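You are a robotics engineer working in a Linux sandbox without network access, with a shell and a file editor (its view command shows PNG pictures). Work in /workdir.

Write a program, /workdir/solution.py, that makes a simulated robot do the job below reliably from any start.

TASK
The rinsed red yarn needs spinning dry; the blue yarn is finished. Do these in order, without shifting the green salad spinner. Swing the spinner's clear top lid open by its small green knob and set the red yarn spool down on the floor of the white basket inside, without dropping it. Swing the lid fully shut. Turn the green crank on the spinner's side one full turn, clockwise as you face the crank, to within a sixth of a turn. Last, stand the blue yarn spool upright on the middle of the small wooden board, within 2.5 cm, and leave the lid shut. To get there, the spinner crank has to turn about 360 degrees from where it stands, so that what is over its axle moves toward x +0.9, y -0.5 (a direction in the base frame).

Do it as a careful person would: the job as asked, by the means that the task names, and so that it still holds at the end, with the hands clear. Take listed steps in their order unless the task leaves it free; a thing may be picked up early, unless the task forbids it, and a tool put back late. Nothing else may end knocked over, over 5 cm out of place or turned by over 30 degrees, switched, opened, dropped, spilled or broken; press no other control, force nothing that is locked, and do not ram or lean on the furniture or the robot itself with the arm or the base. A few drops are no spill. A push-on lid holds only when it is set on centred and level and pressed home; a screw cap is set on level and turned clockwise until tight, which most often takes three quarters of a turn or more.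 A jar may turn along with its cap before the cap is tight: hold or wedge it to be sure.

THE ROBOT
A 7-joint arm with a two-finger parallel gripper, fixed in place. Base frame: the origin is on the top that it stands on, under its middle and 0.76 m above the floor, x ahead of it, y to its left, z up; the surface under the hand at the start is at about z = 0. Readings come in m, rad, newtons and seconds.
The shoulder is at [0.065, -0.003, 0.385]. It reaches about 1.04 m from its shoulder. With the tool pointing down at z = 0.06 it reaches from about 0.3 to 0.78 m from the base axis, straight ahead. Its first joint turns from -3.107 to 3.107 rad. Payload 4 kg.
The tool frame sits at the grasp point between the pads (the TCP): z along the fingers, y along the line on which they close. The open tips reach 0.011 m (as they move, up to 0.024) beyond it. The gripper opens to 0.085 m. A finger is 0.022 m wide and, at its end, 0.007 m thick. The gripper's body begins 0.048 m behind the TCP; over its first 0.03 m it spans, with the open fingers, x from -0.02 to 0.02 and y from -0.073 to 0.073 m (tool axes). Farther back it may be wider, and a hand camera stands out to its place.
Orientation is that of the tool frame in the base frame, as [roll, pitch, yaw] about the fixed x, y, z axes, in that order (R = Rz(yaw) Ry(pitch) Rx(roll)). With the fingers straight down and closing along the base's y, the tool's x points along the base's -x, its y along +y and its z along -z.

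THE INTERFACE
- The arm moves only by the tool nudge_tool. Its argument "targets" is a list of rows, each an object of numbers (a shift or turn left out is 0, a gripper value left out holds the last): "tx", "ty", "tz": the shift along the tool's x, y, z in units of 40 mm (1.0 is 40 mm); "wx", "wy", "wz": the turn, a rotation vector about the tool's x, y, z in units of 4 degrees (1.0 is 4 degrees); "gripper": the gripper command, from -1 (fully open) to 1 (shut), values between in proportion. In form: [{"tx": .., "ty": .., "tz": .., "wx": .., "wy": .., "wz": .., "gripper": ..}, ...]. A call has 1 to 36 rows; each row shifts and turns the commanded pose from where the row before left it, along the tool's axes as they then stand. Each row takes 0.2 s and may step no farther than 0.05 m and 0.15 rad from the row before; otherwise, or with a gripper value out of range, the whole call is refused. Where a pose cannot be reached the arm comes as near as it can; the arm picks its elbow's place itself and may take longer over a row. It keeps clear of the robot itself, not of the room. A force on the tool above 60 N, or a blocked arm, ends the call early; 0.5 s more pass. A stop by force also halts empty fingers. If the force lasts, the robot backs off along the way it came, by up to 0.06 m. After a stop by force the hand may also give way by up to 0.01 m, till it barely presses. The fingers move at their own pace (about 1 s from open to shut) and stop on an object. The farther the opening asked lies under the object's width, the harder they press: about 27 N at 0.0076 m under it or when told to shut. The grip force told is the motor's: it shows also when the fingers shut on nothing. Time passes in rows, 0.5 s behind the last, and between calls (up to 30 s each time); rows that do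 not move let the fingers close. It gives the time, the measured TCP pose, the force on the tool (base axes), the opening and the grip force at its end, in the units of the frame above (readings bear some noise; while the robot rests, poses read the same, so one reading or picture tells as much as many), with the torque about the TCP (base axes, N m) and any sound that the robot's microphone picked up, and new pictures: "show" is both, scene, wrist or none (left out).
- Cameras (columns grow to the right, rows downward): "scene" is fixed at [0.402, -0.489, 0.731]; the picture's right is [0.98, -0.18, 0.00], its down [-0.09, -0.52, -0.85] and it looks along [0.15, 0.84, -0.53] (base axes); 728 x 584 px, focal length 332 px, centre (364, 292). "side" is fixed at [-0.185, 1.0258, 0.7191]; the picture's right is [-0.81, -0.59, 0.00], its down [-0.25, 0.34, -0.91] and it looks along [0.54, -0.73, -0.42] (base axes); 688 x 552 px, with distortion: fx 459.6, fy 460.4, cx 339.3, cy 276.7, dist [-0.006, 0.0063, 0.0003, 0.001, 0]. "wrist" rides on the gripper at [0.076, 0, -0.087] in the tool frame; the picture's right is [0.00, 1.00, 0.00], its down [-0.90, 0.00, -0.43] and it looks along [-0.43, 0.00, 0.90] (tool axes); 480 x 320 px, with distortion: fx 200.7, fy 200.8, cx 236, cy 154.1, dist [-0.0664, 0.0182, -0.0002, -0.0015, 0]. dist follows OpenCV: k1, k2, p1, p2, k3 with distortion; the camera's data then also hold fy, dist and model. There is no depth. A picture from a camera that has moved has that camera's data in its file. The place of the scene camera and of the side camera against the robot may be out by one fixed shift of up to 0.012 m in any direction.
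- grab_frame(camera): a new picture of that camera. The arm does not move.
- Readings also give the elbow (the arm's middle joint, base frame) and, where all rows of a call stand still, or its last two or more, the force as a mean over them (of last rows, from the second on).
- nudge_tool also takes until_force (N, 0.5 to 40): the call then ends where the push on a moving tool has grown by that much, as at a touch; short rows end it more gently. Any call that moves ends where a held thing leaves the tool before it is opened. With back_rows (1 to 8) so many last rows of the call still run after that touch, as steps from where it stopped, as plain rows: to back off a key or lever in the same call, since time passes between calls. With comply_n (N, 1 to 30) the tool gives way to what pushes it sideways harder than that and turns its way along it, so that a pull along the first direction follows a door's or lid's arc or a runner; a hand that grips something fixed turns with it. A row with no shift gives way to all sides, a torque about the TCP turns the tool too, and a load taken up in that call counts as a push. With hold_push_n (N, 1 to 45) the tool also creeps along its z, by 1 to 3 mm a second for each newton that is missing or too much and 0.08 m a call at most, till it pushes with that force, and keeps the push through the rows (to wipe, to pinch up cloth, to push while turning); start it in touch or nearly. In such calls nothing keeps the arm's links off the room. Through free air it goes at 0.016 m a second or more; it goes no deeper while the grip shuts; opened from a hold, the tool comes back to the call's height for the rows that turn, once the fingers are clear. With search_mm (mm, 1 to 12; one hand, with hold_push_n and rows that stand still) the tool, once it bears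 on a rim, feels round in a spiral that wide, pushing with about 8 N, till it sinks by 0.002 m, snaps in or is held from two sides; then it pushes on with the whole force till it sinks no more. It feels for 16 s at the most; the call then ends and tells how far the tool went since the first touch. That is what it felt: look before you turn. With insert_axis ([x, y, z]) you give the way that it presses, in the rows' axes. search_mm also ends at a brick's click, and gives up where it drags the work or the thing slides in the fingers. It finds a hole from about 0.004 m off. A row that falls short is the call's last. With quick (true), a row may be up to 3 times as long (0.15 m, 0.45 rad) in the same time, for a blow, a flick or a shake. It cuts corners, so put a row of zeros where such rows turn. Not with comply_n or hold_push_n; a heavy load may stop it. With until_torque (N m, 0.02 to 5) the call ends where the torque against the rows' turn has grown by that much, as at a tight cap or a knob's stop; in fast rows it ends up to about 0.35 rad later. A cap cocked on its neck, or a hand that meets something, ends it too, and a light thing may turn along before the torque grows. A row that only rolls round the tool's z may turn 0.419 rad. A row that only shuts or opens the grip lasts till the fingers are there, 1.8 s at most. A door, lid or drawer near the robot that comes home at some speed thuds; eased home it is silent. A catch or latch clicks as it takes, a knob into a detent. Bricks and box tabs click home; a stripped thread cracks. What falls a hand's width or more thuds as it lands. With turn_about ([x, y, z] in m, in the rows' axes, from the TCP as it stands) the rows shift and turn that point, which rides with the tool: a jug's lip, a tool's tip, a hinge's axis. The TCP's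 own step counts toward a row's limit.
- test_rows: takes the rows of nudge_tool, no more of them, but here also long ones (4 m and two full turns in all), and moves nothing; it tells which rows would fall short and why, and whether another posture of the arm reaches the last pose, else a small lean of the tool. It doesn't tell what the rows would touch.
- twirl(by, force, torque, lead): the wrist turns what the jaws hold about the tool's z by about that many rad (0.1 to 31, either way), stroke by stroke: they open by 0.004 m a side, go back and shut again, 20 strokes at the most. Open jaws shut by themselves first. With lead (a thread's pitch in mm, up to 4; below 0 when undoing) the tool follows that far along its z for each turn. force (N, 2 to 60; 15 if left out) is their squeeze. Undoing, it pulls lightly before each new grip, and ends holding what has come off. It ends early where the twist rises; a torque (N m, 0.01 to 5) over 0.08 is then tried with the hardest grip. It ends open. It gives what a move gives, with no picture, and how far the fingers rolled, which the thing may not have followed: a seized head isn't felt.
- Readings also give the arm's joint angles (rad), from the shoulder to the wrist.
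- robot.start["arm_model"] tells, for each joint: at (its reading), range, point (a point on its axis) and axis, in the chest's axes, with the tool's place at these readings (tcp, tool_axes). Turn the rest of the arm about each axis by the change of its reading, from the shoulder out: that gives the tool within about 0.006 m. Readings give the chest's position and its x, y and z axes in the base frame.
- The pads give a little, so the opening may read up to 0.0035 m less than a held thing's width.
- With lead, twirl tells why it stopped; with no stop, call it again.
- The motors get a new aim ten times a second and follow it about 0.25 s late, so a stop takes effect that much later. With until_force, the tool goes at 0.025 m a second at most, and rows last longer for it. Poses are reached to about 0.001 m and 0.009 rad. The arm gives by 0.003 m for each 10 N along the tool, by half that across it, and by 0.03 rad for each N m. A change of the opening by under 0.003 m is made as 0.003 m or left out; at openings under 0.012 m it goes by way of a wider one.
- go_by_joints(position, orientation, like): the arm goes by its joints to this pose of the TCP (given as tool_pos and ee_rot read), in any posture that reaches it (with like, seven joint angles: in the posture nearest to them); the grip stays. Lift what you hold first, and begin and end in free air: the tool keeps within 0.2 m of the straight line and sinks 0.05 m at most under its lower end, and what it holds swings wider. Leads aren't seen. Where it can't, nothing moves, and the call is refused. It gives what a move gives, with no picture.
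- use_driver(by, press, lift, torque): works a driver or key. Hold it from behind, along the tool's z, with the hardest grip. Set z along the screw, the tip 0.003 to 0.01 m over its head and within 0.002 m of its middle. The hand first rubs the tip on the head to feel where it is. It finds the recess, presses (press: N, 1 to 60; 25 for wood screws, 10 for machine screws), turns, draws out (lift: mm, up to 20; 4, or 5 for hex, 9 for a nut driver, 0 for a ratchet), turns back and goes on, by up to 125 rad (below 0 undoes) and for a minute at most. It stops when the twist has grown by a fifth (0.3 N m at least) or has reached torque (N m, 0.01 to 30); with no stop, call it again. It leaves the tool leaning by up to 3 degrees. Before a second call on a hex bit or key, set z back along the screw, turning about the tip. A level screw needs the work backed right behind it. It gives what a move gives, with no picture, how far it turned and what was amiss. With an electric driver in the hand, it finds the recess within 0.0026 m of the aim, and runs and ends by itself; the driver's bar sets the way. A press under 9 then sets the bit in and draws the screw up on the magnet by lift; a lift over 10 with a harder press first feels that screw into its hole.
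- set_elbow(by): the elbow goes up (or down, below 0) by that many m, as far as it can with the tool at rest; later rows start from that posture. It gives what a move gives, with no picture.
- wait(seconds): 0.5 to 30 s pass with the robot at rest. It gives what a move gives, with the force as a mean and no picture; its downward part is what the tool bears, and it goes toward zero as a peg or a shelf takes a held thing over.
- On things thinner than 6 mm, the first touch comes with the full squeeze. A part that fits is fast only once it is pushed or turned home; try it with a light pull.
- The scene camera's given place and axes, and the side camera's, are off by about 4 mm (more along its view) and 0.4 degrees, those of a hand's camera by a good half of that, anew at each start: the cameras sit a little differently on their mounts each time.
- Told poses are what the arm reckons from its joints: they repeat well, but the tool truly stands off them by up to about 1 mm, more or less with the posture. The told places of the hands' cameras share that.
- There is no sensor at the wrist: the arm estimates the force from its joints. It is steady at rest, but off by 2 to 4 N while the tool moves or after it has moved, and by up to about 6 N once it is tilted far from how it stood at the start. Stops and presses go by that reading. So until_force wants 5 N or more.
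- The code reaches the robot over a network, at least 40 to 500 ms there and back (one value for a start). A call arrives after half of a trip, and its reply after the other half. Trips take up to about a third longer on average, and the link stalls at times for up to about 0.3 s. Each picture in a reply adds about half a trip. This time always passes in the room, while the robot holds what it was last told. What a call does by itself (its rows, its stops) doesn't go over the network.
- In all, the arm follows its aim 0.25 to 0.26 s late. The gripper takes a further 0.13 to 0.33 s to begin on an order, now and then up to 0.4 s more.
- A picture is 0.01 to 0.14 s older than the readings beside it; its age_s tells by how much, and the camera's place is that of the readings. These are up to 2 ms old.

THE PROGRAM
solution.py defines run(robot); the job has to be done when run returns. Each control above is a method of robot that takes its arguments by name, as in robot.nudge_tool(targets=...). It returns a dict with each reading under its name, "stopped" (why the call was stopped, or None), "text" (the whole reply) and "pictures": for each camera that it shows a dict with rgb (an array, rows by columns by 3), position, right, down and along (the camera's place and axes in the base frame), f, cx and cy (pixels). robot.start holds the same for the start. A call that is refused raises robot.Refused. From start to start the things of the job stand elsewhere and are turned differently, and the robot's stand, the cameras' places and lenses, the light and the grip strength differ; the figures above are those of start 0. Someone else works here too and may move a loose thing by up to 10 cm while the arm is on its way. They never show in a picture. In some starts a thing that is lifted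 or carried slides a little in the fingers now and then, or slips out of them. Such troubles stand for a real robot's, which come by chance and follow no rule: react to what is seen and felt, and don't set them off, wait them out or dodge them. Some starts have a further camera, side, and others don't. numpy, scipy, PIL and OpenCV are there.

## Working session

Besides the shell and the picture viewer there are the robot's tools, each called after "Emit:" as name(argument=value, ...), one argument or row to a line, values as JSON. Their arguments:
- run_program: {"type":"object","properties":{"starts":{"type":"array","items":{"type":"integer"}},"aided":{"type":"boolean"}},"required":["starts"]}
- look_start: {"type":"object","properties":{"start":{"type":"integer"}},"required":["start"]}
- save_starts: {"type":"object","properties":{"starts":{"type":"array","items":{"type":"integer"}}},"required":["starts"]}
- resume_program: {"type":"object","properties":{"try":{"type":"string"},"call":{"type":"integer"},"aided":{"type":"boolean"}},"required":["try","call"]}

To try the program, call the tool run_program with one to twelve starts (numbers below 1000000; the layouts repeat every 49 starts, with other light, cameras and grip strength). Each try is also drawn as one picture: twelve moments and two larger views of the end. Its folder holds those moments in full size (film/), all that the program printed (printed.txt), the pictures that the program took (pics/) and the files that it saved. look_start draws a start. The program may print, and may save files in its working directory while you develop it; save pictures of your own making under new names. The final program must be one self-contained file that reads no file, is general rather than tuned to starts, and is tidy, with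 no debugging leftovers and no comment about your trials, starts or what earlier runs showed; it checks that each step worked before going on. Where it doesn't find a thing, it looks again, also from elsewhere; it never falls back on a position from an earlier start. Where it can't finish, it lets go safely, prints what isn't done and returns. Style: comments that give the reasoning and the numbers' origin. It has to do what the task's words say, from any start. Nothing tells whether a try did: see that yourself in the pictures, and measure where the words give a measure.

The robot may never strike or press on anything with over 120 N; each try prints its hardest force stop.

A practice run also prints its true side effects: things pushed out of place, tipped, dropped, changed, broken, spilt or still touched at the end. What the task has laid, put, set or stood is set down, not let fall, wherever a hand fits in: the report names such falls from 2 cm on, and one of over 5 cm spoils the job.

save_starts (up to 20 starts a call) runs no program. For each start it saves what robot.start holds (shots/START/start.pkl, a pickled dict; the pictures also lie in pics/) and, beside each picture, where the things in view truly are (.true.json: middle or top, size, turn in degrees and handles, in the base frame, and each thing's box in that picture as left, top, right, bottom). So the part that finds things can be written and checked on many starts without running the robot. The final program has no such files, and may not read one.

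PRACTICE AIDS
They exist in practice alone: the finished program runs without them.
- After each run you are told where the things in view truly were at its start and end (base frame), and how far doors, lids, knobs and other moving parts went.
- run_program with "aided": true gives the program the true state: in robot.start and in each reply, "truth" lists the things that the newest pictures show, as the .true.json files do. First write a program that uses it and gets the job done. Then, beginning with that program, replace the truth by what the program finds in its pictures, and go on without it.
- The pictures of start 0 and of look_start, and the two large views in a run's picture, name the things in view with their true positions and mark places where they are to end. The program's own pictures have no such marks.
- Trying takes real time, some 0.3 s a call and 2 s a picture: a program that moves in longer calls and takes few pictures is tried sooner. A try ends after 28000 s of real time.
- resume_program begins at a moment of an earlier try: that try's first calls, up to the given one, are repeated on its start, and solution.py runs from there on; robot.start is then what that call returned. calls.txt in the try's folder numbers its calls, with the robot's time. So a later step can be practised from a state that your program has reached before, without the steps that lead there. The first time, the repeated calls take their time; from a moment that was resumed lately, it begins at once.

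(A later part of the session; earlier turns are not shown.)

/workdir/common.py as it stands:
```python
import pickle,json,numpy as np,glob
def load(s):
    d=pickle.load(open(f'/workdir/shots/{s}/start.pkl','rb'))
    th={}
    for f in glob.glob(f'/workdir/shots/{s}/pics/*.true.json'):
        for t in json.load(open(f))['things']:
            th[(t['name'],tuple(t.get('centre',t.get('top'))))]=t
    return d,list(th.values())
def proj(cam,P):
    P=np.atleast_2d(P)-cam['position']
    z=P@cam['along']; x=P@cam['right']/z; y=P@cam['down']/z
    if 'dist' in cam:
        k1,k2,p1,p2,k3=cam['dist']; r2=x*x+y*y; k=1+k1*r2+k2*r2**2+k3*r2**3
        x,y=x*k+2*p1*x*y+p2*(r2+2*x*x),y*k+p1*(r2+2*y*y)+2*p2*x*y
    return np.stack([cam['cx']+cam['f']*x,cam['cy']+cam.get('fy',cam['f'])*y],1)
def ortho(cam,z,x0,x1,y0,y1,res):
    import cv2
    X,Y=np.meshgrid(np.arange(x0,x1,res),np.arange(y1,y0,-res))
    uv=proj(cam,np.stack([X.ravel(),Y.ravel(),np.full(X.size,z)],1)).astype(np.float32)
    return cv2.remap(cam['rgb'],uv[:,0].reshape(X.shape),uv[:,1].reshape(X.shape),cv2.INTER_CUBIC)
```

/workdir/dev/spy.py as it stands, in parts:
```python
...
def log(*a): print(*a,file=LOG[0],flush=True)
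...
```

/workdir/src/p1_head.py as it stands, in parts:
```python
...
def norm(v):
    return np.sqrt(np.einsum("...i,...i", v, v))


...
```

```bash
cd /workdir && cat > dev/sum_lid.py <<'E'
import sys,glob,re
import numpy as np
rows=[]
for d in sorted(sum((glob.glob(f'/workdir/runs/{n}_start*') for n in sys.argv[1:]),[])):
    try: L=open(d+'/log.txt').read().split('\n')
    except FileNotFoundError: continue
    seq=[];F=None;last=None;phase=0;thud=''
    for l in L:
        m=re.match(r'\s+fit spinner OK .* lid (\S+) crank .* kn (\d+)/(\d+)',l)
        if m and float(m[1])>45: seq.append((float(m[1]),int(m[2]),int(m[3])))
        m=re.match(r'\d+ swing_lid/swing nudge (\d+) .* F \[(.*?)\] op (\S+) (\S+)',l)
        if m and seq and float(m[4])>10 and int(m[1])>1:
            f=np.linalg.norm(eval(m[2])); F=max(F or 0,f); thud+='T' if 'thud' in l else '.'
    print(d.split('/')[-1],'F %.0f'%(F or 0),thud,' '.join('%.1f(%d/%d)'%s for s in seq))
E
python dev/sum_lid.py 032 033 034 035 036
python - <<'E'
from PIL import Image
import glob
d='/workdir/runs/036_start12/pics/'
ims=[Image.open(d+n) for n in ('107_scene.png','108_wrist.png','109_side.png')]
W=Image.new('RGB',(728+960,640+0))
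W.paste(ims[0],(0,0)); W.paste(ims[1].resize((960,640)),(728,0)); W.save('/workdir/pics/s12_lid.png')
E
```

```text
032_start10150 F 2 .. 91.5(56/59) 92.6(21/22) 92.5(10/10) 92.2(11/13) 92.6(12/14) 91.7(43/57)
032_start10350 F 14 .. 92.8(51/55) 92.4(19/19) 92.6(21/21) 92.6(13/13) 92.4(9/9) 92.7(54/57)
032_start10500 F 7 .. 91.9(30/51) 91.9(20/25) 91.9(22/26) 92.6(9/12) 92.4(19/22) 91.7(38/53)
032_start10650 F 3 .. 91.8(29/42) 91.6(9/11) 91.8(10/12) 90.7(9/9) 90.8(15/16) 91.1(9/12) 92.1(29/49)
032_start10800 F 9 .. 93.1(64/75) 93.3(30/40) 93.3(23/28) 93.5(30/40) 93.4(28/38) 92.8(66/78)
032_start11000 F 4 .. 92.3(42/43) 92.5(10/11) 92.6(3/3) 92.9(18/18) 92.8(22/22) 91.9(36/39)
032_start11200 F 5 .. 92.4(51/55) 93.2(26/26) 93.4(24/27) 93.6(17/23) 93.7(16/23) 92.7(49/55)
032_start11450 F 10 .. 92.0(59/67) 92.6(22/23) 92.6(17/17) 92.7(21/22) 92.7(22/23) 92.8(53/67)
032_start11650 F 5 .. 92.6(44/46) 92.0(10/10) 92.5(11/11) 92.7(27/27) 92.7(27/27) 92.8(39/40)
032_start11900 F 6 .. 92.2(48/69) 93.0(27/27) 92.9(28/28) 92.7(19/19) 92.8(19/19) 92.1(49/76)
032_start9800 F 8 .. 92.5(20/29) 93.0(12/12) 93.0(11/12) 92.9(11/13) 93.2(10/12) 92.5(25/30)
032_start9950 F 4 .. 92.1(49/56) 91.7(4/6) 91.6(3/3) 91.7(13/16) 91.8(11/16) 92.1(46/52)
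033_start10000 F 6 .. 92.0(31/46) 94.0(18/20) 93.5(16/19) 92.6(1/1) 94.2(13/18) 92.7(22/44)
033_start10200 F 7 .. 92.0(57/72) 91.0(30/31) 91.0(30/31) 90.8(2/2) 92.2(16/16) 92.0(57/69)
033_start10400 F 3 .. 92.1(36/59) 92.0(15/15) 91.9(15/15) 92.4(23/23) 92.4(20/21) 90.2(45/47)
033_start10550 F 12 .. 93.1(62/70) 93.8(36/36) 93.8(0/0) 93.8(36/36) 93.8(36/36) 93.1(57/66)
033_start10700 F 9 .. 93.0(63/75) 93.3(27/33) 93.3(26/33) 93.4(14/21) 93.4(18/25) 93.2(58/66)
033_start10850 F 2 .. 92.6(48/58) 92.2(12/12) 91.1(7/7) 92.9(9/13) 92.7(9/13) 92.2(49/57)
033_start11050 F 6 .. 92.4(50/53) 92.9(18/18) 92.8(25/25) 93.0(28/28) 92.9(30/30) 92.6(49/52)
033_start11250 F 5 .. 92.6(44/45) 92.8(38/38) 93.0(35/35) 92.7(31/31) 93.0(19/19) 92.5(61/65)
033_start11550 F 5 .. 92.5(28/46) 92.5(0/0) 93.0(5/7) 92.1(16/17) 92.1(16/17) 92.3(41/50)
033_start11750 F 7 .. 91.4(45/71) 92.1(20/27) 87.3(25/31) 87.3(0/0) 87.3(26/31) 87.3(26/32) 86.4(51/72)
033_start11950 F 7 .. 92.4(63/65) 92.8(35/41) 92.8(36/40) 92.8(35/40) 92.8(34/39) 92.4(63/68)
033_start9850 F 4 .. 92.1(34/49) 90.9(22/22) 90.8(27/27) 90.3(7/7) 90.5(5/5) 92.0(33/51)
034_start10050 F 6 .. 92.6(50/50) 93.7(14/14) 93.7(0/0) 92.7(12/12) 92.9(12/12) 92.2(37/38)
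034_start10300 F 11 .. 92.1(39/44) 94.3(13/15) 94.6(14/14) 95.0(6/6) 94.9(6/6) 93.7(43/43)
034_start10450 F 3 .. 91.8(61/61) 91.9(19/19) 91.9(27/27) 92.4(19/19) 92.2(19/19) 91.9(61/61)
034_start10600 F 4 .. 91.9(43/45) 92.6(1/1) 91.3(8/11) 91.2(3/3) 91.0(9/11) 92.1(8/12) 91.9(43/45)
034_start10750 F 2 .. 92.5(61/73) 93.2(18/18) 92.7(24/27) 92.8(29/33) 92.9(28/33) 92.8(43/57)
034_start10900 F 6 .. 92.1(49/66) 92.2(9/13) 92.2(9/13) 92.8(18/20) 92.6(13/16) 92.6(51/65)
034_start11150 F 15 .. 93.2(52/55) 94.5(15/15) 93.3(12/12) 95.0(6/13) 94.9(10/11) 94.8(35/61)
034_start11300 F 3 .. 92.6(56/66) 92.9(8/8) 92.8(6/6) 92.8(20/20) 92.9(18/18) 91.7(42/50)
034_start11600 F 8 .. 92.3(50/54) 93.4(8/10) 94.0(8/9) 94.0(0/0) 94.0(0/0) 92.0(46/55)
034_start11850 F 2 .. 92.3(45/59) 92.1(14/23) 91.9(6/9) 92.6(10/14) 92.5(14/19) 92.3(42/58)
034_start12150 F 9 .. 92.1(52/58) 92.4(13/13) 92.5(19/20) 92.4(19/20) 92.4(19/20) 92.3(53/59)
034_start9900 F 6 .. 91.9(61/69) 92.3(34/34) 92.3(31/31) 92.1(19/19) 92.1(19/19) 92.0(56/69)
035_start19606 F 7 .. 91.3(58/64) 92.6(14/14) 93.2(26/26) 93.2(0/0) 92.9(5/5) 91.5(61/66)
035_start19609 F 12 .. 91.6(64/64) 92.1(20/20) 92.0(4/4) 92.1(9/9) 92.2(13/14) 92.0(30/31)
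035_start19623 F 14 .. 92.5(21/40) 92.8(28/29) 92.8(10/10) 93.0(23/23) 92.7(27/28) 92.9(40/43)
035_start19626 F 2 .. 91.7(41/42) 92.8(26/27) 92.8(0/2) 93.2(11/11) 93.3(13/13) 93.3(27/27) 91.5(37/37)
035_start19631 F 5 .. 91.4(60/60) 91.4(16/16) 91.6(35/35) 91.5(31/31) 91.4(29/29) 91.4(61/61)
035_start19632 F 6 .. 92.4(50/55) 93.3(7/7) 93.2(1/3) 94.4(10/11) 95.2(11/12) 92.1(47/51)
035_start19634 F 3 .. 91.5(34/45) 92.8(24/29) 93.0(17/19) 93.0(15/16) 92.9(14/17) 93.0(28/38)
035_start19638 F 5 .. 84.6(66/68) 85.1(21/22) 85.2(27/28) 85.2(27/28) 85.3(27/28) 84.6(67/69)
035_start19640 F 4 .. 91.0(55/60) 90.8(33/33) 90.8(19/19) 90.6(21/24) 90.1(12/14) 91.0(57/63)
035_start19644 F 3 .. 84.3(45/49) 84.8(6/8) 85.1(10/13) 85.0(6/6) 84.9(11/13) 84.3(47/50)
035_start19645 F 5 .. 93.0(62/65) 93.5(28/29) 93.7(26/29) 93.7(26/29) 93.9(27/29) 93.1(62/65)
035_start19646 F 7 .. 93.8(41/44) 92.2(16/16) 92.6(16/17) 93.0(26/26) 93.1(29/29) 94.1(26/43)
036_start1 F 3 .. 91.7(34/42) 91.2(12/12) 91.0(26/26) 91.3(26/26) 91.1(26/26) 90.1(7/7) 90.2(12/13) 90.8(44/45)
036_start12 F 35 T.. 92.2(46/48) 93.9(9/12) 95.1(4/5) 96.3(4/6) 94.5(5/5) 94.5(2/4) 95.7(5/6) 96.3(16/38)
036_start13 F 5 .T 93.0(69/72) 93.1(31/31) 93.0(29/31) 93.2(31/31) 93.1(30/31) 93.3(30/31) 93.2(30/31) 93.2(30/31) 93.2(30/31) 93.2(69/72)
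036_start14 F 11 .. 92.4(45/58) 92.4(22/23) 92.4(22/23) 92.4(22/24) 92.5(15/15) 92.3(18/18) 92.5(36/50)
036_start2 F 6 .. 91.8(40/67) 91.9(28/33) 92.0(27/31) 92.1(27/31) 91.9(28/31) 92.2(21/22) 92.2(20/20) 91.8(47/66)
036_start3 F 3 .. 91.8(58/61) 93.6(6/7) 94.2(6/6) 92.2(31/35) 92.8(15/17) 92.8(13/16) 92.7(16/18) 91.8(47/59)
036_start4 F 2 .. 92.2(40/40) 92.8(22/26) 92.9(15/15) 92.8(1/1) 93.3(33/40) 92.8(6/9) 92.6(6/6) 92.6(2/2) 92.0(41/41)
036_start5 F 6 .. 91.7(49/49) 92.0(17/17) 91.9(11/11) 91.9(0/0) 92.3(12/12) 92.4(12/12) 91.9(36/39)
036_start7 F 3 .. 92.4(50/59) 92.5(12/12) 92.5(16/16) 93.0(20/20) 93.2(20/20) 92.9(20/20) 92.8(46/56)
036_start8 F 4 .. 92.7(60/67) 92.4(28/29) 92.2(28/29) 93.1(15/15) 93.6(21/28) 93.5(58/66)
```

View /workdir/pics/s12_lid.png

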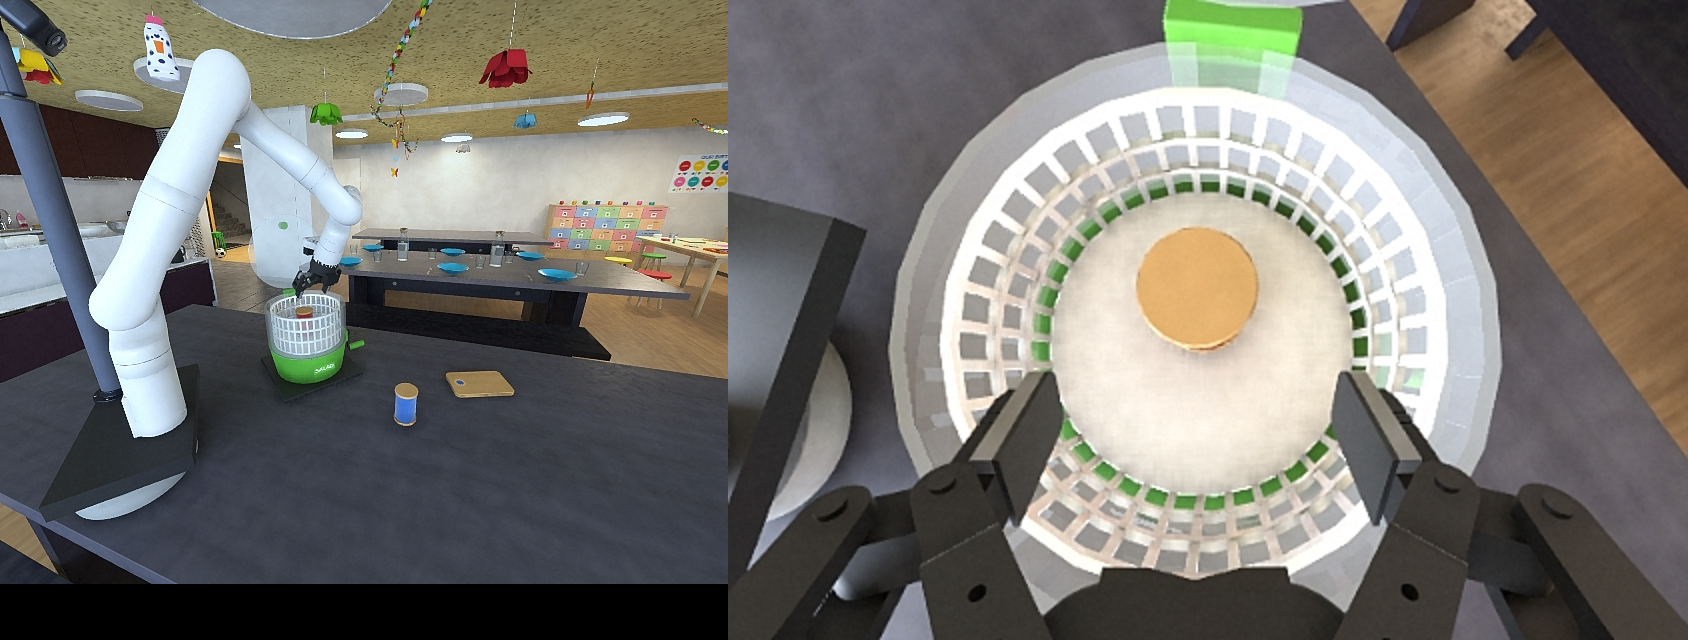

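```bash
cd /workdir && python - <<'E'
from PIL import Image
import glob
d='/workdir/runs/036_start12/pics/'
ims=[Image.open(d+n) for n in ('118_scene.png','119_wrist.png','120_side.png')]
W=Image.new('RGB',(728+960,640+0))
W.paste(ims[0],(0,0)); W.paste(ims[1].resize((960,640)),(728,0)); W.save('/workdir/pics/s12_lid2.png')
E
sed -n 40,100p runs/033_start11750/log.txt | cut -c1-230; cat dev/replay.py dev/lib.py | head -120
```

```text
   fit board OK 3 [ 0.0418  0.8232 -0.0007] yaw 145.5 tilt 0 d 1.1  bo 183/184 
   fit red spool OK 3 [0.2713 0.5058 0.0443] yaw -130.2 tilt 0 d 0.5  to 71/71 fo 17/17 ya 67/67 
   fit blue spool OK 3 [0.4595 0.5373 0.0443] yaw -76.9 tilt 0 d 0.9  to 78/80 fo 36/37 ya 70/77 
44 swing_lid/swing nudge 6 t 99.0 [0.4071, 0.1502, 0.2762] F [-0.9, -2.1, -1.1] op 0.0505 0.0 q [0.133, 0.817, 0.073, 1.401, -0.419, 1.696, -0.379] elb 0.001  
45 swing_lid/swing nudge 1 t 101.2 [0.4076, 0.1511, 0.2759] F [1.7, 1.1, -1.1] op 0.0257 42.9 q [0.134, 0.817, 0.073, 1.4, -0.421, 1.695, -0.379] elb 0.000  
46 swing_lid/swing nudge 28 t 107.5 [0.1485, 0.1356, 0.4839] F [2.1, -3.9, 9.8] op 0.0261 42.5 q [0.145, -0.972, -0.035, 2.206, -0.393, 1.333, -0.288] elb 0.005  
47 swing_lid/swing nudge 11 t 110.3 [0.1361, 0.1347, 0.4826] F [0.7, -2.8, 11.2] op 0.0257 42.4 q [0.148, -1.04, -0.042, 2.218, -0.391, 1.346, -0.293] elb 0.004  
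48 swing_lid/swing nudge 1 t 112.5 [0.1354, 0.1345, 0.4825] F [-0.3, 0.1, -1.9] op 0.0502 0.1 q [0.15, -1.044, -0.038, 2.22, -0.393, 1.346, -0.291] elb 0.000  
49 swing_lid/swing nudge 3 t 113.9 [0.1166, 0.1192, 0.5082] F [-1.2, 0.5, -1.0] op 0.0502 0.1 q [0.171, -1.051, 0.002, 2.115, -0.354, 1.473, -0.316] elb 0.006  
   fit spinner OK 3 [ 0.3067  0.1502 -0.0007] yaw 93.5 tilt 0 d 2.3 lid 91.4 crank 1.0 bo 54/54 hi 62/87 ge 27/37 kn 45/71 ha 45/45 
   fit board OK 3 [ 0.0401  0.8224 -0.0007] yaw 145.5 tilt 0 d 1.9  bo 188/188 
   fit red spool OK 3 [0.2718 0.5059 0.0443] yaw -130.2 tilt 0 d 0.5  to 64/64 fo 13/13 ya 47/47 
   fit blue spool OK 3 [0.4594 0.5387 0.0443] yaw -76.9 tilt 0 d 1.4  to 70/70 fo 16/16 ya 55/62 
53 load_red/fetch/inspect/close_by/viewpoints/travel go_by 0 t 117.5 [0.2015, 0.0679, 0.5885] F [-0.6, -0.5, -0.4] op 0.0502 0.1 q [0.08, -1.04, 0.264, 2.112, -0.415, 1.222, -0.314] elb 0.002  
54 load_red/fetch/inspect/close_by/viewpoints/travel go_by 0 t 119.5 [0.3123, 0.1442, 0.5215] F [-0.4, 0.0, -0.7] op 0.0502 0.0 q [0.115, -0.569, -0.052, 2.098, -0.391, 0.969, -0.541] elb 0.005  
55 load_red/fetch/inspect/close_by/viewpoints/travel go_by 0 t 121.5 [0.3533, 0.2548, 0.4016] F [-0.5, 1.2, -0.6] op 0.0502 0.0 q [0.176, -0.089, -0.353, 2.08, -0.349, 0.714, -0.791] elb 0.001  
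56 load_red/fetch/inspect/close_by/viewpoints/travel go_by 0 t 123.5 [0.2956, 0.375, 0.2823] F [-1.2, -1.0, -0.7] op 0.0502 0.0 q [0.262, 0.38, -0.614, 2.065, -0.34, 0.468, -1.0] elb 0.004  
   fit spinner OK 3 [ 0.3067  0.1512 -0.0007] yaw 93.3 tilt 0 d 1.0 lid 92.1 crank 0.5 bo 55/58 hi 32/48 ge 60/71 kn 20/27 ha 88/90 
   fit board OK 3 [ 0.0411  0.8179 -0.0007] yaw 145.4 tilt 0 d 4.6  bo 184/184 
   fit red spool OK 3 [0.2714 0.5029 0.0443] yaw -130.2 tilt 0 d 3.0  to 82/82 fo 19/19 ya 62/66 
   fit blue spool OK 3 [0.4576 0.5334 0.0443] yaw -76.9 tilt 0 d 5.7  to 88/89 fo 27/27 ya 51/68 
60 load_red/fetch/pick nudge 1 t 126.6 [0.2959, 0.3746, 0.2823] F [-1.2, -1.0, -0.8] op 0.0851 0.0 q [0.26, 0.38, -0.616, 2.065, -0.342, 0.466, -0.998] elb 0.000  
61 load_red/fetch/pick/approach/travel go_by 0 t 136.2 [0.3348, 0.3867, 0.3553] F [0.7, 0.4, -0.5] op 0.0851 0.0 q [0.234, 0.192, -0.686, 2.063, -0.11, 0.361, -1.103] elb 0.003  
62 load_red/fetch/pick/approach/travel go_by 0 t 138.6 [0.3716, 0.4334, 0.3804] F [-0.9, 0.7, -1.2] op 0.0851 0.1 q [0.513, 0.312, -0.208, 1.794, -0.66, 0.705, -0.972] elb 0.001  
63 load_red/fetch/pick/approach/travel go_by 0 t 141.1 [0.4186, 0.5283, 0.4911] F [-3.1, 0.1, -2.5] op 0.0851 0.0 q [0.792, 0.421, 0.272, 1.538, -1.251, 1.031, -0.785] elb 0.005  
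64 load_red/fetch/pick/approach/travel go_by 0 t 143.7 [0.4024, 0.6088, 0.6831] F [-0.9, 0.1, -1.9] op 0.0851 0.1 q [1.136, 0.536, 0.841, 1.278, -1.862, 1.388, -0.602] elb 0.002  
65 load_red/fetch/pick/approach/travel go_by 0 t 146.1 [0.2065, 0.6236, 0.8564] F [-2.6, -2.2, -2.7] op 0.0851 0.1 q [1.415, 0.607, 1.237, 1.009, -2.358, 1.695, -0.38] elb 0.019  
66 load_red/fetch/pick/approach/travel go_by 0 t 148.5 [0.2514, 0.6879, 0.4528] F [-2.8, -1.2, -1.6] op 0.0851 0.0 q [1.511, 0.942, 1.323, 1.138, -1.813, 1.689, -0.267] elb 0.018  
67 load_red/fetch/pick/approach/travel go_by 0 t 150.9 [0.2906, 0.5073, 0.1718] F [-0.8, 1.2, -0.9] op 0.0851 0.2 q [1.602, 1.274, 1.403, 1.269, -1.267, 1.698, -0.162] elb 0.019  
   fit spinner NO 3 [ 0.3068  0.1504 -0.0007] yaw 93.1 tilt 0 d 0.8 lid 90.6 crank -0.3 bo 47/61 hi 15/31 ge 30/48 kn 7/27 ha 89/89 
   fit spinner OK 3 [ 0.3066  0.1506 -0.0007] yaw 92.6 tilt 0 d 0.6 lid 87.3 crank -1.4 bo 48/61 hi 16/31 ge 28/49 kn 25/31 ha 89/89 
   fit board OK 3 [ 0.0407  0.8143 -0.0007] yaw 145.4 tilt 0 d 3.6  bo 225/226 
   fit red spool OK 3 [0.2723 0.5016 0.0443] yaw -130.2 tilt 0 d 1.6  to 109/109 fo 34/34 ya 62/76 
   fit blue spool OK 3 [0.4569 0.5318 0.0443] yaw -76.9 tilt 0 d 1.7  to 48/48 fo 17/17 ya 43/43 
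71 load_red/fetch/pick/approach/travel go_by 0 t 156.4 [0.285, 0.5068, 0.1726] F [-0.3, -0.9, -2.7] op 0.0851 0.0 q [1.569, 1.059, 1.011, 1.314, -0.92, 1.374, -0.155] elb 0.015  
   fit spinner OK 3 [ 0.3066  0.1507 -0.0007] yaw 93.4 tilt 0 d 0.1 lid 87.3 crank 0.7 bo 55/72 hi 25/41 ge 37/57 kn 0/0 ha 86/86 
   fit board OK 3 [ 0.0405  0.8135 -0.0007] yaw 145.3 tilt 0 d 0.8  bo 198/198 
   fit red spool OK 3 [0.2722 0.5018 0.0443] yaw -130.2 tilt 0 d 0.3  to 108/108 fo 31/31 ya 59/71 
   fit blue spool OK 3 [0.4572 0.5318 0.0443] yaw -76.9 tilt 0 d 1.6  to 47/47 fo 17/17 ya 44/47 
75 load_red/fetch/pick nudge 11 t 162.9 [0.273, 0.5009, 0.0726] F [-1.5, -1.3, -2.3] op 0.0851 0.0 q [1.567, 1.189, 0.922, 1.391, -1.021, 1.197, -0.082] elb 0.003  
76 load_red/fetch/pick nudge 1 t 165.0 [0.2729, 0.5015, 0.0735] F [-1.3, -1.0, -1.7] op 0.0587 42.9 q [1.569, 1.187, 0.922, 1.391, -1.021, 1.197, -0.082] elb 0.000  
77 load_red/fetch/pick nudge 7 t 167.1 [0.2728, 0.5022, 0.1524] F [-0.3, 0.2, -2.8] op 0.0587 41.9 q [1.587, 1.07, 0.983, 1.361, -0.927, 1.321, -0.148] elb 0.002  
78 load_red/deliver/put/approach/travel go_by 0 t 170.9 [0.2884, 0.5091, 0.2681] F [-1.0, -0.2, -2.1] op 0.0587 42.6 q [1.381, 0.702, 0.534, 1.382, -0.504, 1.143, 0.147] elb 0.009  
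79 load_red/deliver/put/approach/travel go_by 0 t 172.8 [0.5143, 0.4199, 0.4708] F [-0.9, -0.2, -1.3] op 0.0587 42.3 q [0.951, 0.478, 0.363, 1.112, -0.199, 1.206, -0.145] elb 0.001  
80 load_red/deliver/put/approach/travel go_by 0 t 174.7 [0.4388, 0.2723, 0.3956] F [-0.8, 0.2, -2.7] op 0.0587 42.5 q [0.532, 0.316, -0.033, 1.524, -0.093, 1.199, -0.283] elb 0.001  
81 load_red/deliver/put/approach/travel go_by 0 t 176.6 [0.3092, 0.151, 0.3419] F [0.4, -1.4, -1.6] op 0.0587 42.1 q [0.143, 0.152, -0.394, 1.939, 0.005, 1.185, -0.421] elb 0.001  
   fit red spool OK 3 [0.3079 0.1484 0.3105] yaw -173.2 tilt 1 d 3.8  to 73/83 fo 41/51 ya 63/91 
   fit spinner OK 3 [ 0.3066  0.1505 -0.0007] yaw 92.6 tilt 0 d 0.2 lid 87.3 crank -1.5 bo 54/54 hi 42/59 ge 26/37 kn 26/31 ha 45/45 
   fit board OK 3 [ 0.0399  0.8105 -0.0007] yaw 145.6 tilt 0 d 3.1  bo 152/160 
   fit blue spool OK 3 [0.4569 0.532  0.0443] yaw -76.9 tilt 0 d 1.6  to 54/54 fo 16/16 ya 45/49 
85 load_red/deliver/put nudge 14 t 184.1 [0.3094, 0.1535, 0.2204] F [-0.3, 0.3, -0.6] op 0.0587 42.3 q [0.222, 0.389, -0.354, 2.131, 0.106, 0.787, -0.522] elb 0.002  
86 load_red/deliver/put nudge 19 t 188.0 [0.3088, 0.1537, 0.1934] F [-2.0, 0.3, -0.8] op 0.0587 42.5 q [0.246, 0.452, -0.33, 2.162, 0.136, 0.693, -0.546] elb 0.000 stopped in row 16: the force on the tool changed by as much as was
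87 load_red/deliver/put/release nudge 1 t 189.6 [0.3088, 0.1537, 0.1934] F [-1.9, 0.2, -0.9] op 0.0851 0.1 q [0.246, 0.452, -0.33, 2.162, 0.136, 0.693, -0.546] elb 0.000  
88 load_red/deliver/put nudge 7 t 191.6 [0.324, 0.1561, 0.2922] F [-1.1, 0.1, -2.7] op 0.0851 0.0 q [0.185, 0.274, -0.368, 1.979, 0.049, 1.047, -0.456] elb 0.000  
   fit spinner OK 3 [ 0.3069  0.1503 -0.0007] yaw 93.3 tilt 0 d 0.4 lid 87.3 crank 0.3 bo 53/53 hi 65/101 ge 32/76 kn 26/32 ha 45/45 
   fit board OK 3 [ 0.0398  0.8105 -0.0007] yaw 145.5 tilt 0 d 3.1  bo 152/152 
   fit red spool OK 3 [0.3081 0.1522 0.1633] yaw -173.1 tilt 0 d 1.8  to 107/107 fo 19/22 ya 42/43 
   fit blue spool OK 3 [0.457  0.532  0.0443] yaw -76.9 tilt 0 d 1.6  to 54/54 fo 16/16 ya 46/49 
92 swing_lid/swing nudge 1 t 194.7 [0.3239, 0.1561, 0.2922] F [-1.2, 0.1, -2.7] op 0.0505 0.1 q [0.185, 0.274, -0.368, 1.979, 0.049, 1.047, -0.456] elb 0.000  
93 swing_lid/swing/approach/travel go_by 0 t 197.4 [0.4208, 0.1372, 0.459] F [1.6, 0.6, -2.6] op 0.0505 0.1 q [0.22, -0.045, -0.08, 1.784, -0.084, 1.089, -0.578] elb 0.002  
94 swing_lid/swing/approach/travel go_by 0 t 199.2 [0.43, 0.0499, 0.6675] F [1.6, 2.0, -1.7] op 0.0505 0.0 q [0.433, -0.368, 0.391, 1.6, -0.222, 1.127, -0.703] elb 0.005  
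from t_find import *
import pickle, os
from PIL import Image
def shots(run):
    L=pickle.load(open(f'/workdir/runs/{run}/shots.pkl','rb')); F=sorted(glob.glob(f'/workdir/runs/{run}/pics/*.png'))
    for k in ('scene','side','wrist'):
        f=[x for x in F if x.endswith(k+'.png')]; p=[r['pictures'][k] for n,t,r in L if k in r['pictures']]
        for a,b in zip(f,p): b['rgb']=np.array(Image.open(a).convert('RGB')); b['file']=a
    return L
def true_spinner(th):
    lid=[t for t in th if t['name']=='spinner lid']; cr=[t for t in th if t['name']=='spinner crank']
    if not(lid and cr): return None
    lid,cr=lid[0],cr[0]; la,ca=lid['now']*DEG,cr['now']*DEG
    A=np.array([HINGE,origin(knob_pose(la)@slide(Z,-.012)),[.142,0,0],origin(handle_pose(ca)@slide(Z,-.0295))])[:,:2]@[1,1j]
    B=np.array([lid['pivot'],lid['handles'][0],cr['pivot'],cr['handles'][0]])[:,:2]@[1,1j]
    yaw=np.angle(((B-B.mean())*(A-A.mean()).conj()).sum()); o=B.mean()-np.exp(1j*yaw)*A.mean()
    return shift([o.real,o.imag,lid['pivot'][2]-.244])@turn(Z,yaw),la,ca
def fmt(sup): return ' '.join('%s %d/%d'%(k[:2],*v) for k,v in sup.items() if k!='wall')
if __name__=='__main__':
  for run in sys.argv[1:]:
    L=shots(run); w,e,r=mk(L[0][2],['scene','wrist']); V=e.views(r.start['pictures'])
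    def views(rep): e.hand.take(rep); return e.views(rep['pictures'])
    for n,t,rep in L:
        if t=='survey': V+=views(rep)
    T=true_spinner(L[0][2]['truth'])[0]
    p0=e.search('spinner',V); p,l,c,sup=e.fit('spinner',V,p0,Eyes.ON_TABLE*[3,3,40,0,0,3,0,0],True); w.things['spinner']=p
    U=np.r_[[1000]*3,[1/DEG]*3]
    print(run,(between(T,p0)*U).round(1),(between(T,p)*U).round(1),fmt(sup),{k:(v*U).round(2) for k,v in e.errors.items()})
    for n in ('board','red spool','blue spool'):
        p,l,c,sup=e.fit(n,V,e.search(n,V),Eyes.ON_TABLE*[1,1,1,0,0,1,0,0]); w.things[n]=p
        print('   ',n,min(norm(origin(p)[:2]-t['centre'][:2]) for t in L[0][2]['truth'] if 'centre' in t).round(4),fmt(sup))
    del w.things['red spool']
    for n,t,rep in L:
        if 'lid' in t or 'crank' in t:
            tr=true_spinner(rep['truth'])
            if tr is None: continue
            w.lid,w.crank=tr[1]+.01,tr[2]-.02
            p,l,c,sup=e.fit('spinner',views(rep),w.spinner,Eyes.ON_TABLE); w.things['spinner']=p
            part=(lambda p,l,c:p@knob_pose(l)) if 'lid' in t else (lambda p,l,c:p@handle_pose(c))
            print('   ',t,list(rep['pictures']),(between(tr[0],p)*U).round(1)[[0,1,2,5]],'lid %.1f crank %.1f'%((l-tr[1])/DEG,(c-tr[2])/DEG),'part',(between(part(*tr),part(p,l,c))*U)[:3].round(1),fmt(sup))
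import sys,time,glob; sys.path.insert(0,'/workdir'); sys.path.insert(0,'/workdir/dev')
from common import load,proj
from fit0 import pose_truth
for f in sorted(glob.glob('/workdir/src/p*.py')): exec(compile(open(f).read(),f,'exec'))
np.set_printoptions(precision=3,suppress=True,linewidth=200)
def tool_of(d):
    T=shift(d['tool_pos']); T[:3,:3]=Rotation.from_euler('xyz',d['ee_rot']).as_matrix(); return T
def cam_of(c):
    T=shift(c['position']); T[:3,:3]=np.array([c['right'],c['down'],c['along']]).T; return T
def world_of(s):
    d,th=load(s); w=World(Arm(d)); p=pose_truth(th); w.things['spinner']=shift(p[:3])@turn(Z,p[3])
    sp=[t for t in th if t['name']=='yarn spool']
    def redness(t):
        r=0
        for c in d['pictures'].values():
            u=proj(c,t['centre'])[0].astype(int)
            if 0<=u[0]<c['rgb'].shape[1] and 0<=u[1]<c['rgb'].shape[0]: px=c['rgb'][u[1],u[0]].astype(float); r+=px[0]-px[1]
        return r
    sp.sort(key=redness); w.things['blue spool']=shift(sp[0]['centre']); w.things['red spool']=shift(sp[1]['centre'])
    b=[t for t in th if t['name']=='breakfast board'][0]; w.things['board']=shift(np.r_[b['centre'][:2],w.table])@turn(Z,(b['yaw']+90)*DEG)
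    return d,w
```

View /workdir/pics/s12_lid2.png

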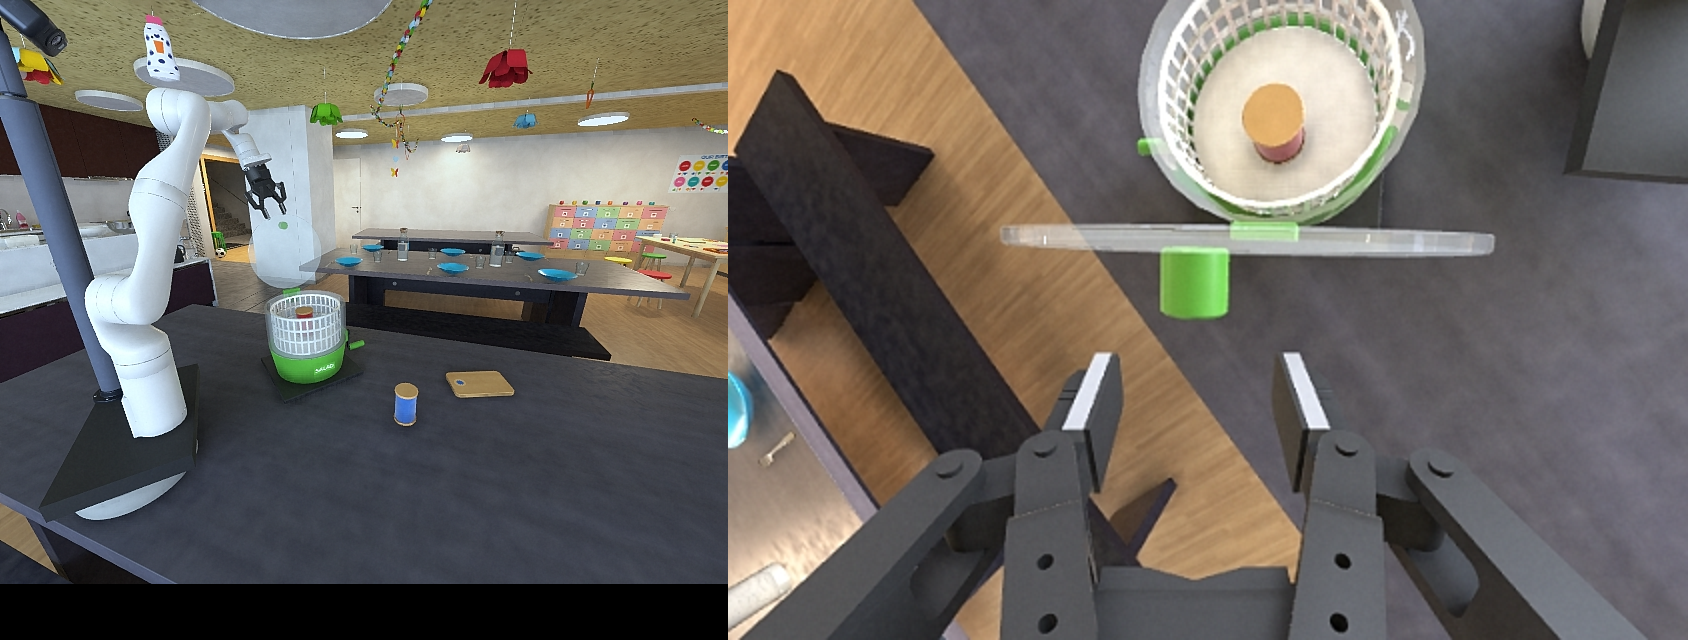

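```bash
cd /workdir && cat dev/t_plan1.py dev/par.sh; cat dev/t_find.py | head -60; cat dev/t_replay.py; nproc
```

```text
from lib import *
import lib
_best=best; last=[0]; _search=search; seen=[]
def search(*a,**k):
    r=_search(*a,**k); seen.append(r); return r
def best(*a):
    seen.clear()
    try: return _best(*a)
    finally: last[0]=min(seen,key=lambda r:r[1])
lib.search=search; lib.best=best
def dg(v): return np.round(np.array(v)/DEG).astype(int)
def test(s,d,w,parts):
    T=tool_of(d); mount=np.linalg.inv(T)@cam_of(d['pictures']['wrist']); out=[]; t0=time.time(); Q=[np.array(d['joint angles'])]
    pl=lambda:Planner(w,Q[0])
    def go(P,q,then=(),**k):
        e=between(P,w.arm.pose(q)); assert norm(e[:3])<.003 and norm(e[3:])<.02,e
        r=w.route(Q[0],q,k.get('opening',.085)); Q[0]=q
        for leg in then: Q[0]=w.arm.follow(Q[0],leg)[-1]
        return len(r)-1
    def attempt(f):
        try: f()
        except Setback as e: out.append('!!!! %s %s %.0f'%(e,last[0][0],last[0][1]))
    def looks():
        e=[]
        for i in range(4):
            P,q=pl().look(mount,origin(w.spinner)+LID_TOP*Z,.3,50*DEG,e); e.append(P); out.append('L%.1f/%d'%(last[0][1],go(P,q)))
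    def stroke(lever,q,way,goal):
        st=np.array(way()[1:])
        n=go(back(st[0],PART_BACK),q,[st,back(st[-1:],PART_BACK)],opening=lever.passing); setattr(w,lever.moves,goal); return n
    def lid(op):
        p=pl().lid(op); c=last[0]; out.append('lid%s s%.1f %.1f/%d'%(dg(np.r_[c[0][:4],c[0][4]**3]),c[0][5],c[1],stroke(KNOB,*p)))
    def carry(name,stand):
        go(*pl().look(mount,origin(w.things[name]),.3,25*DEG,[]))
        q,way,held=pl().pick(name,stand); P=way()[1]; c=last[0]; n=go(back(P,SPOOL_BACK),q,[P[None],above(P[None],.08)]); del w.things[name]
        w.held=held; q,way,_=pl().put(name,lambda:stand); top,hov,P=way(); c2=last[0]; n2=go(top,q,[line(top,hov,5),P[None],back(P[None],.1)],held=held,opening=.06); w.things[name]=P@held; w.held=None
        out.append('%s q3 %d tilt %d slant %.1f lean %.0f %.1f,%.1f/%d/%d'%(name[:3],dg(c[0][0]),dg(c[0][3]),c2[0][1],14*c2[0][3]**3,c[1],c2[1],n,n2))
    def crank():
        o=[]; home=w.spinner
        try:
          while w.crank<2*np.pi-10*DEG and len(o)<30:
            y=pl().steadying(home,2*np.pi); p=pl().crank(home,2*np.pi); c=last[0]; n=stroke(HANDLE,*p); w.things['spinner']=w.spinner@twist(y); o.append('%d(%d,%.1f/%d)%s'%(dg(p[2]),dg(c[0][3]),c[1],n,(y*[1e3,1e3,0,0,0,1/DEG])[[0,1,5]].round(1) if y.any() else ''))
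        finally: out.append('\n     crank '+' '.join(o))
    if 'l' in parts: attempt(looks)
    if 'k' in parts: attempt(lambda:lid(True))
    w.lid=max(w.lid,84*DEG)
    if 's' in parts: attempt(lambda:carry('red spool',Stand(origin(w.spinner)+BASKET_FLOOR*Z,.025,.15)))
    w.things.pop('red spool',0)
    if 'k' in parts: attempt(lambda:lid(False))
    w.lid=0.
    if 'c' in parts: attempt(crank)
    if 's' in parts: attempt(lambda:carry('blue spool',Stand(origin(w.things['board'])+BOARD_TOP*Z,0,.08)))
    print(s,'%.0fs'%(time.time()-t0),' '.join(out),flush=True)
if __name__=='__main__':
    for s in map(int,sys.argv[2:]): test(s,*world_of(s),sys.argv[1])
#!/bin/bash
# par.sh script args... : runs over starts 0..35 on two cores
python "$@" $(seq 0 17) > /tmp/a.txt 2>&1 &
python "$@" $(seq 18 35) > /tmp/b.txt 2>&1
wait; cat /tmp/a.txt /tmp/b.txt
from lib import *
class R: pass
def mk(d,cams):
    r=R(); r.start=dict(d); r.start['pictures']={k:v for k,v in d['pictures'].items() if k in cams}
    h=Hand(r); w=World(Arm(d)); return w,Eyes(w,h),r
def fmt(r): return ' '.join('%s %d/%d'%(k[:2],r.met[k],r.due[k]) for k in r.met if k!='wall')
last=[None]; _fit=Eyes.fit
def fit(*a,**k): last[0]=_fit(*a,**k); return last[0]
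Eyes.fit=fit
if __name__=='__main__':
  cams=sys.argv[1].split(',')
  for s in map(int,sys.argv[2:]):
    d,true=world_of(s); w,e,r=mk(d,cams); V=e.views(r.start['pictures']); out=[]; t0=time.time()
    for n in ('spinner','board','red spool','blue spool'):
        ok=e.calibrate(V) if n=='spinner' else e.find(n,V)
        b=between(true.things[n],last[0].pose)
        ya=(b[5]/DEG+90)%180-90 if n=='board' else b[5]/DEG if n=='spinner' else np.arccos(min(1,last[0].pose[2,2]))/DEG
        bad=norm(b[:3])>.035 or abs(ya)>8
        out.append('%s%s %2.0fmm %2.0f° %s'%({(1,1):'!!!FALSE ',(1,0):'',(0,1):'(lost) ',(0,0):'(MISSED) '}[int(ok),int(bad)],n[:3],1000*norm(b[:3]),ya,fmt(last[0]) if bad or not ok else ''))
        if 'spinner' not in w.things: break
    print(s,'%.0fs'%(time.time()-t0),' | '.join(out),flush=True)
# replays the first fit of every loose thing in each picture group of recorded runs
import sys,re
from t_cal import *
import lib
cams=['scene','wrist']+([] if 'two' in sys.argv[1] else ['side'])
verbose='v' in sys.argv[1]
for run in sys.argv[2:]:
    L=shots(run); w,e,r=mk(L[0][2],cams); G=groups(L,e,cams); heads=[(n,t,rep) for n,t,rep in L[1:] if 'scene' in rep['pictures']]
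    blocks=[[]]
    for l in open(f'/workdir/runs/{run}/log.txt'):
        if l.startswith('   fit'): blocks[-1].append(l)
        elif l[0].isdigit(): blocks.append([int(l.split()[0])])
    blocks=[b for b in blocks if len(b)>1]
    V=[]; stat={}; bad=[]
    for g,(n,t,rep) in zip(G,heads):
        if t=='survey' and len(V)<5*len(cams): V+=g; e.calibrate(V); continue
        b=[x for x in blocks if isinstance(x[0],int) and x[0]<n][-1][1:]
        first={}
        for l in b:
            m=re.match(r'   fit (.*?) (OK|NO) \d+ \[(.*?)\] yaw (\S+) tilt (\S+) d \S+ (?:lid (\S+) crank (\S+))?',l)
            if m[1] not in first or (m[1]=='spinner' and m[2]=='OK'): first[m[1]]=m
        if 'spinner' not in first: continue
        w.things={}
        for k,m in first.items(): w.things[k]=shift(np.array(m[3].split(),float))@turn(Z,float(m[4])*DEG)@turn(Y,float(m[5])*DEG*(float(m[5])>45))
        w.lid,w.crank=float(first['spinner'][6])*DEG,float(first['spinner'][7])*DEG
        if 'red spool' in first and 'blue spool' in first and norm(origin(w.things['red spool'])-origin(w.things['blue spool']))<.03: break
        for k,m in first.items():
            if k!='spinner' and t.startswith('turn_crank'): continue
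            ref=w.things[k]; hand=origin(ref)[2]-w.table>.1 and abs(origin(ref)[2]-w.table-.164)>.001
            kind=k[:3]+('-hand' if hand else '-in' if origin(ref)[2]-w.table>.1 else '')
            sg=e.fit(k,g,(shift([.002,-.002,0])@ref,w.lid,w.crank),Eyes.FLAT if 'spool' not in k else Eyes.IN_HAND if hand else Eyes.UPRIGHT)
            ok=confirmed(sg); out=sum(sg.due.values())<15
            s=stat.setdefault(kind,[0,0,0,0]); s[0]+=1; s[1]+=m[2]=='OK'; s[2]+=ok; s[3]+=out
            if (not ok and not out) or (ok and hand and norm(origin(sg.pose)-origin(ref))>.002) or (verbose and '-' in kind): bad.append(f'     {n} {t} {kind} was {m[2]} now {"OK" if ok else "NO"} d {1000*norm(origin(sg.pose)-origin(ref)):.1f} {fmt(sg)}')
    print(run,'(n, ok before, ok now, out of sight)',{k:list(map(int,v)) for k,v in stat.items()}); print(*bad,sep='\n',flush=True)
2
```

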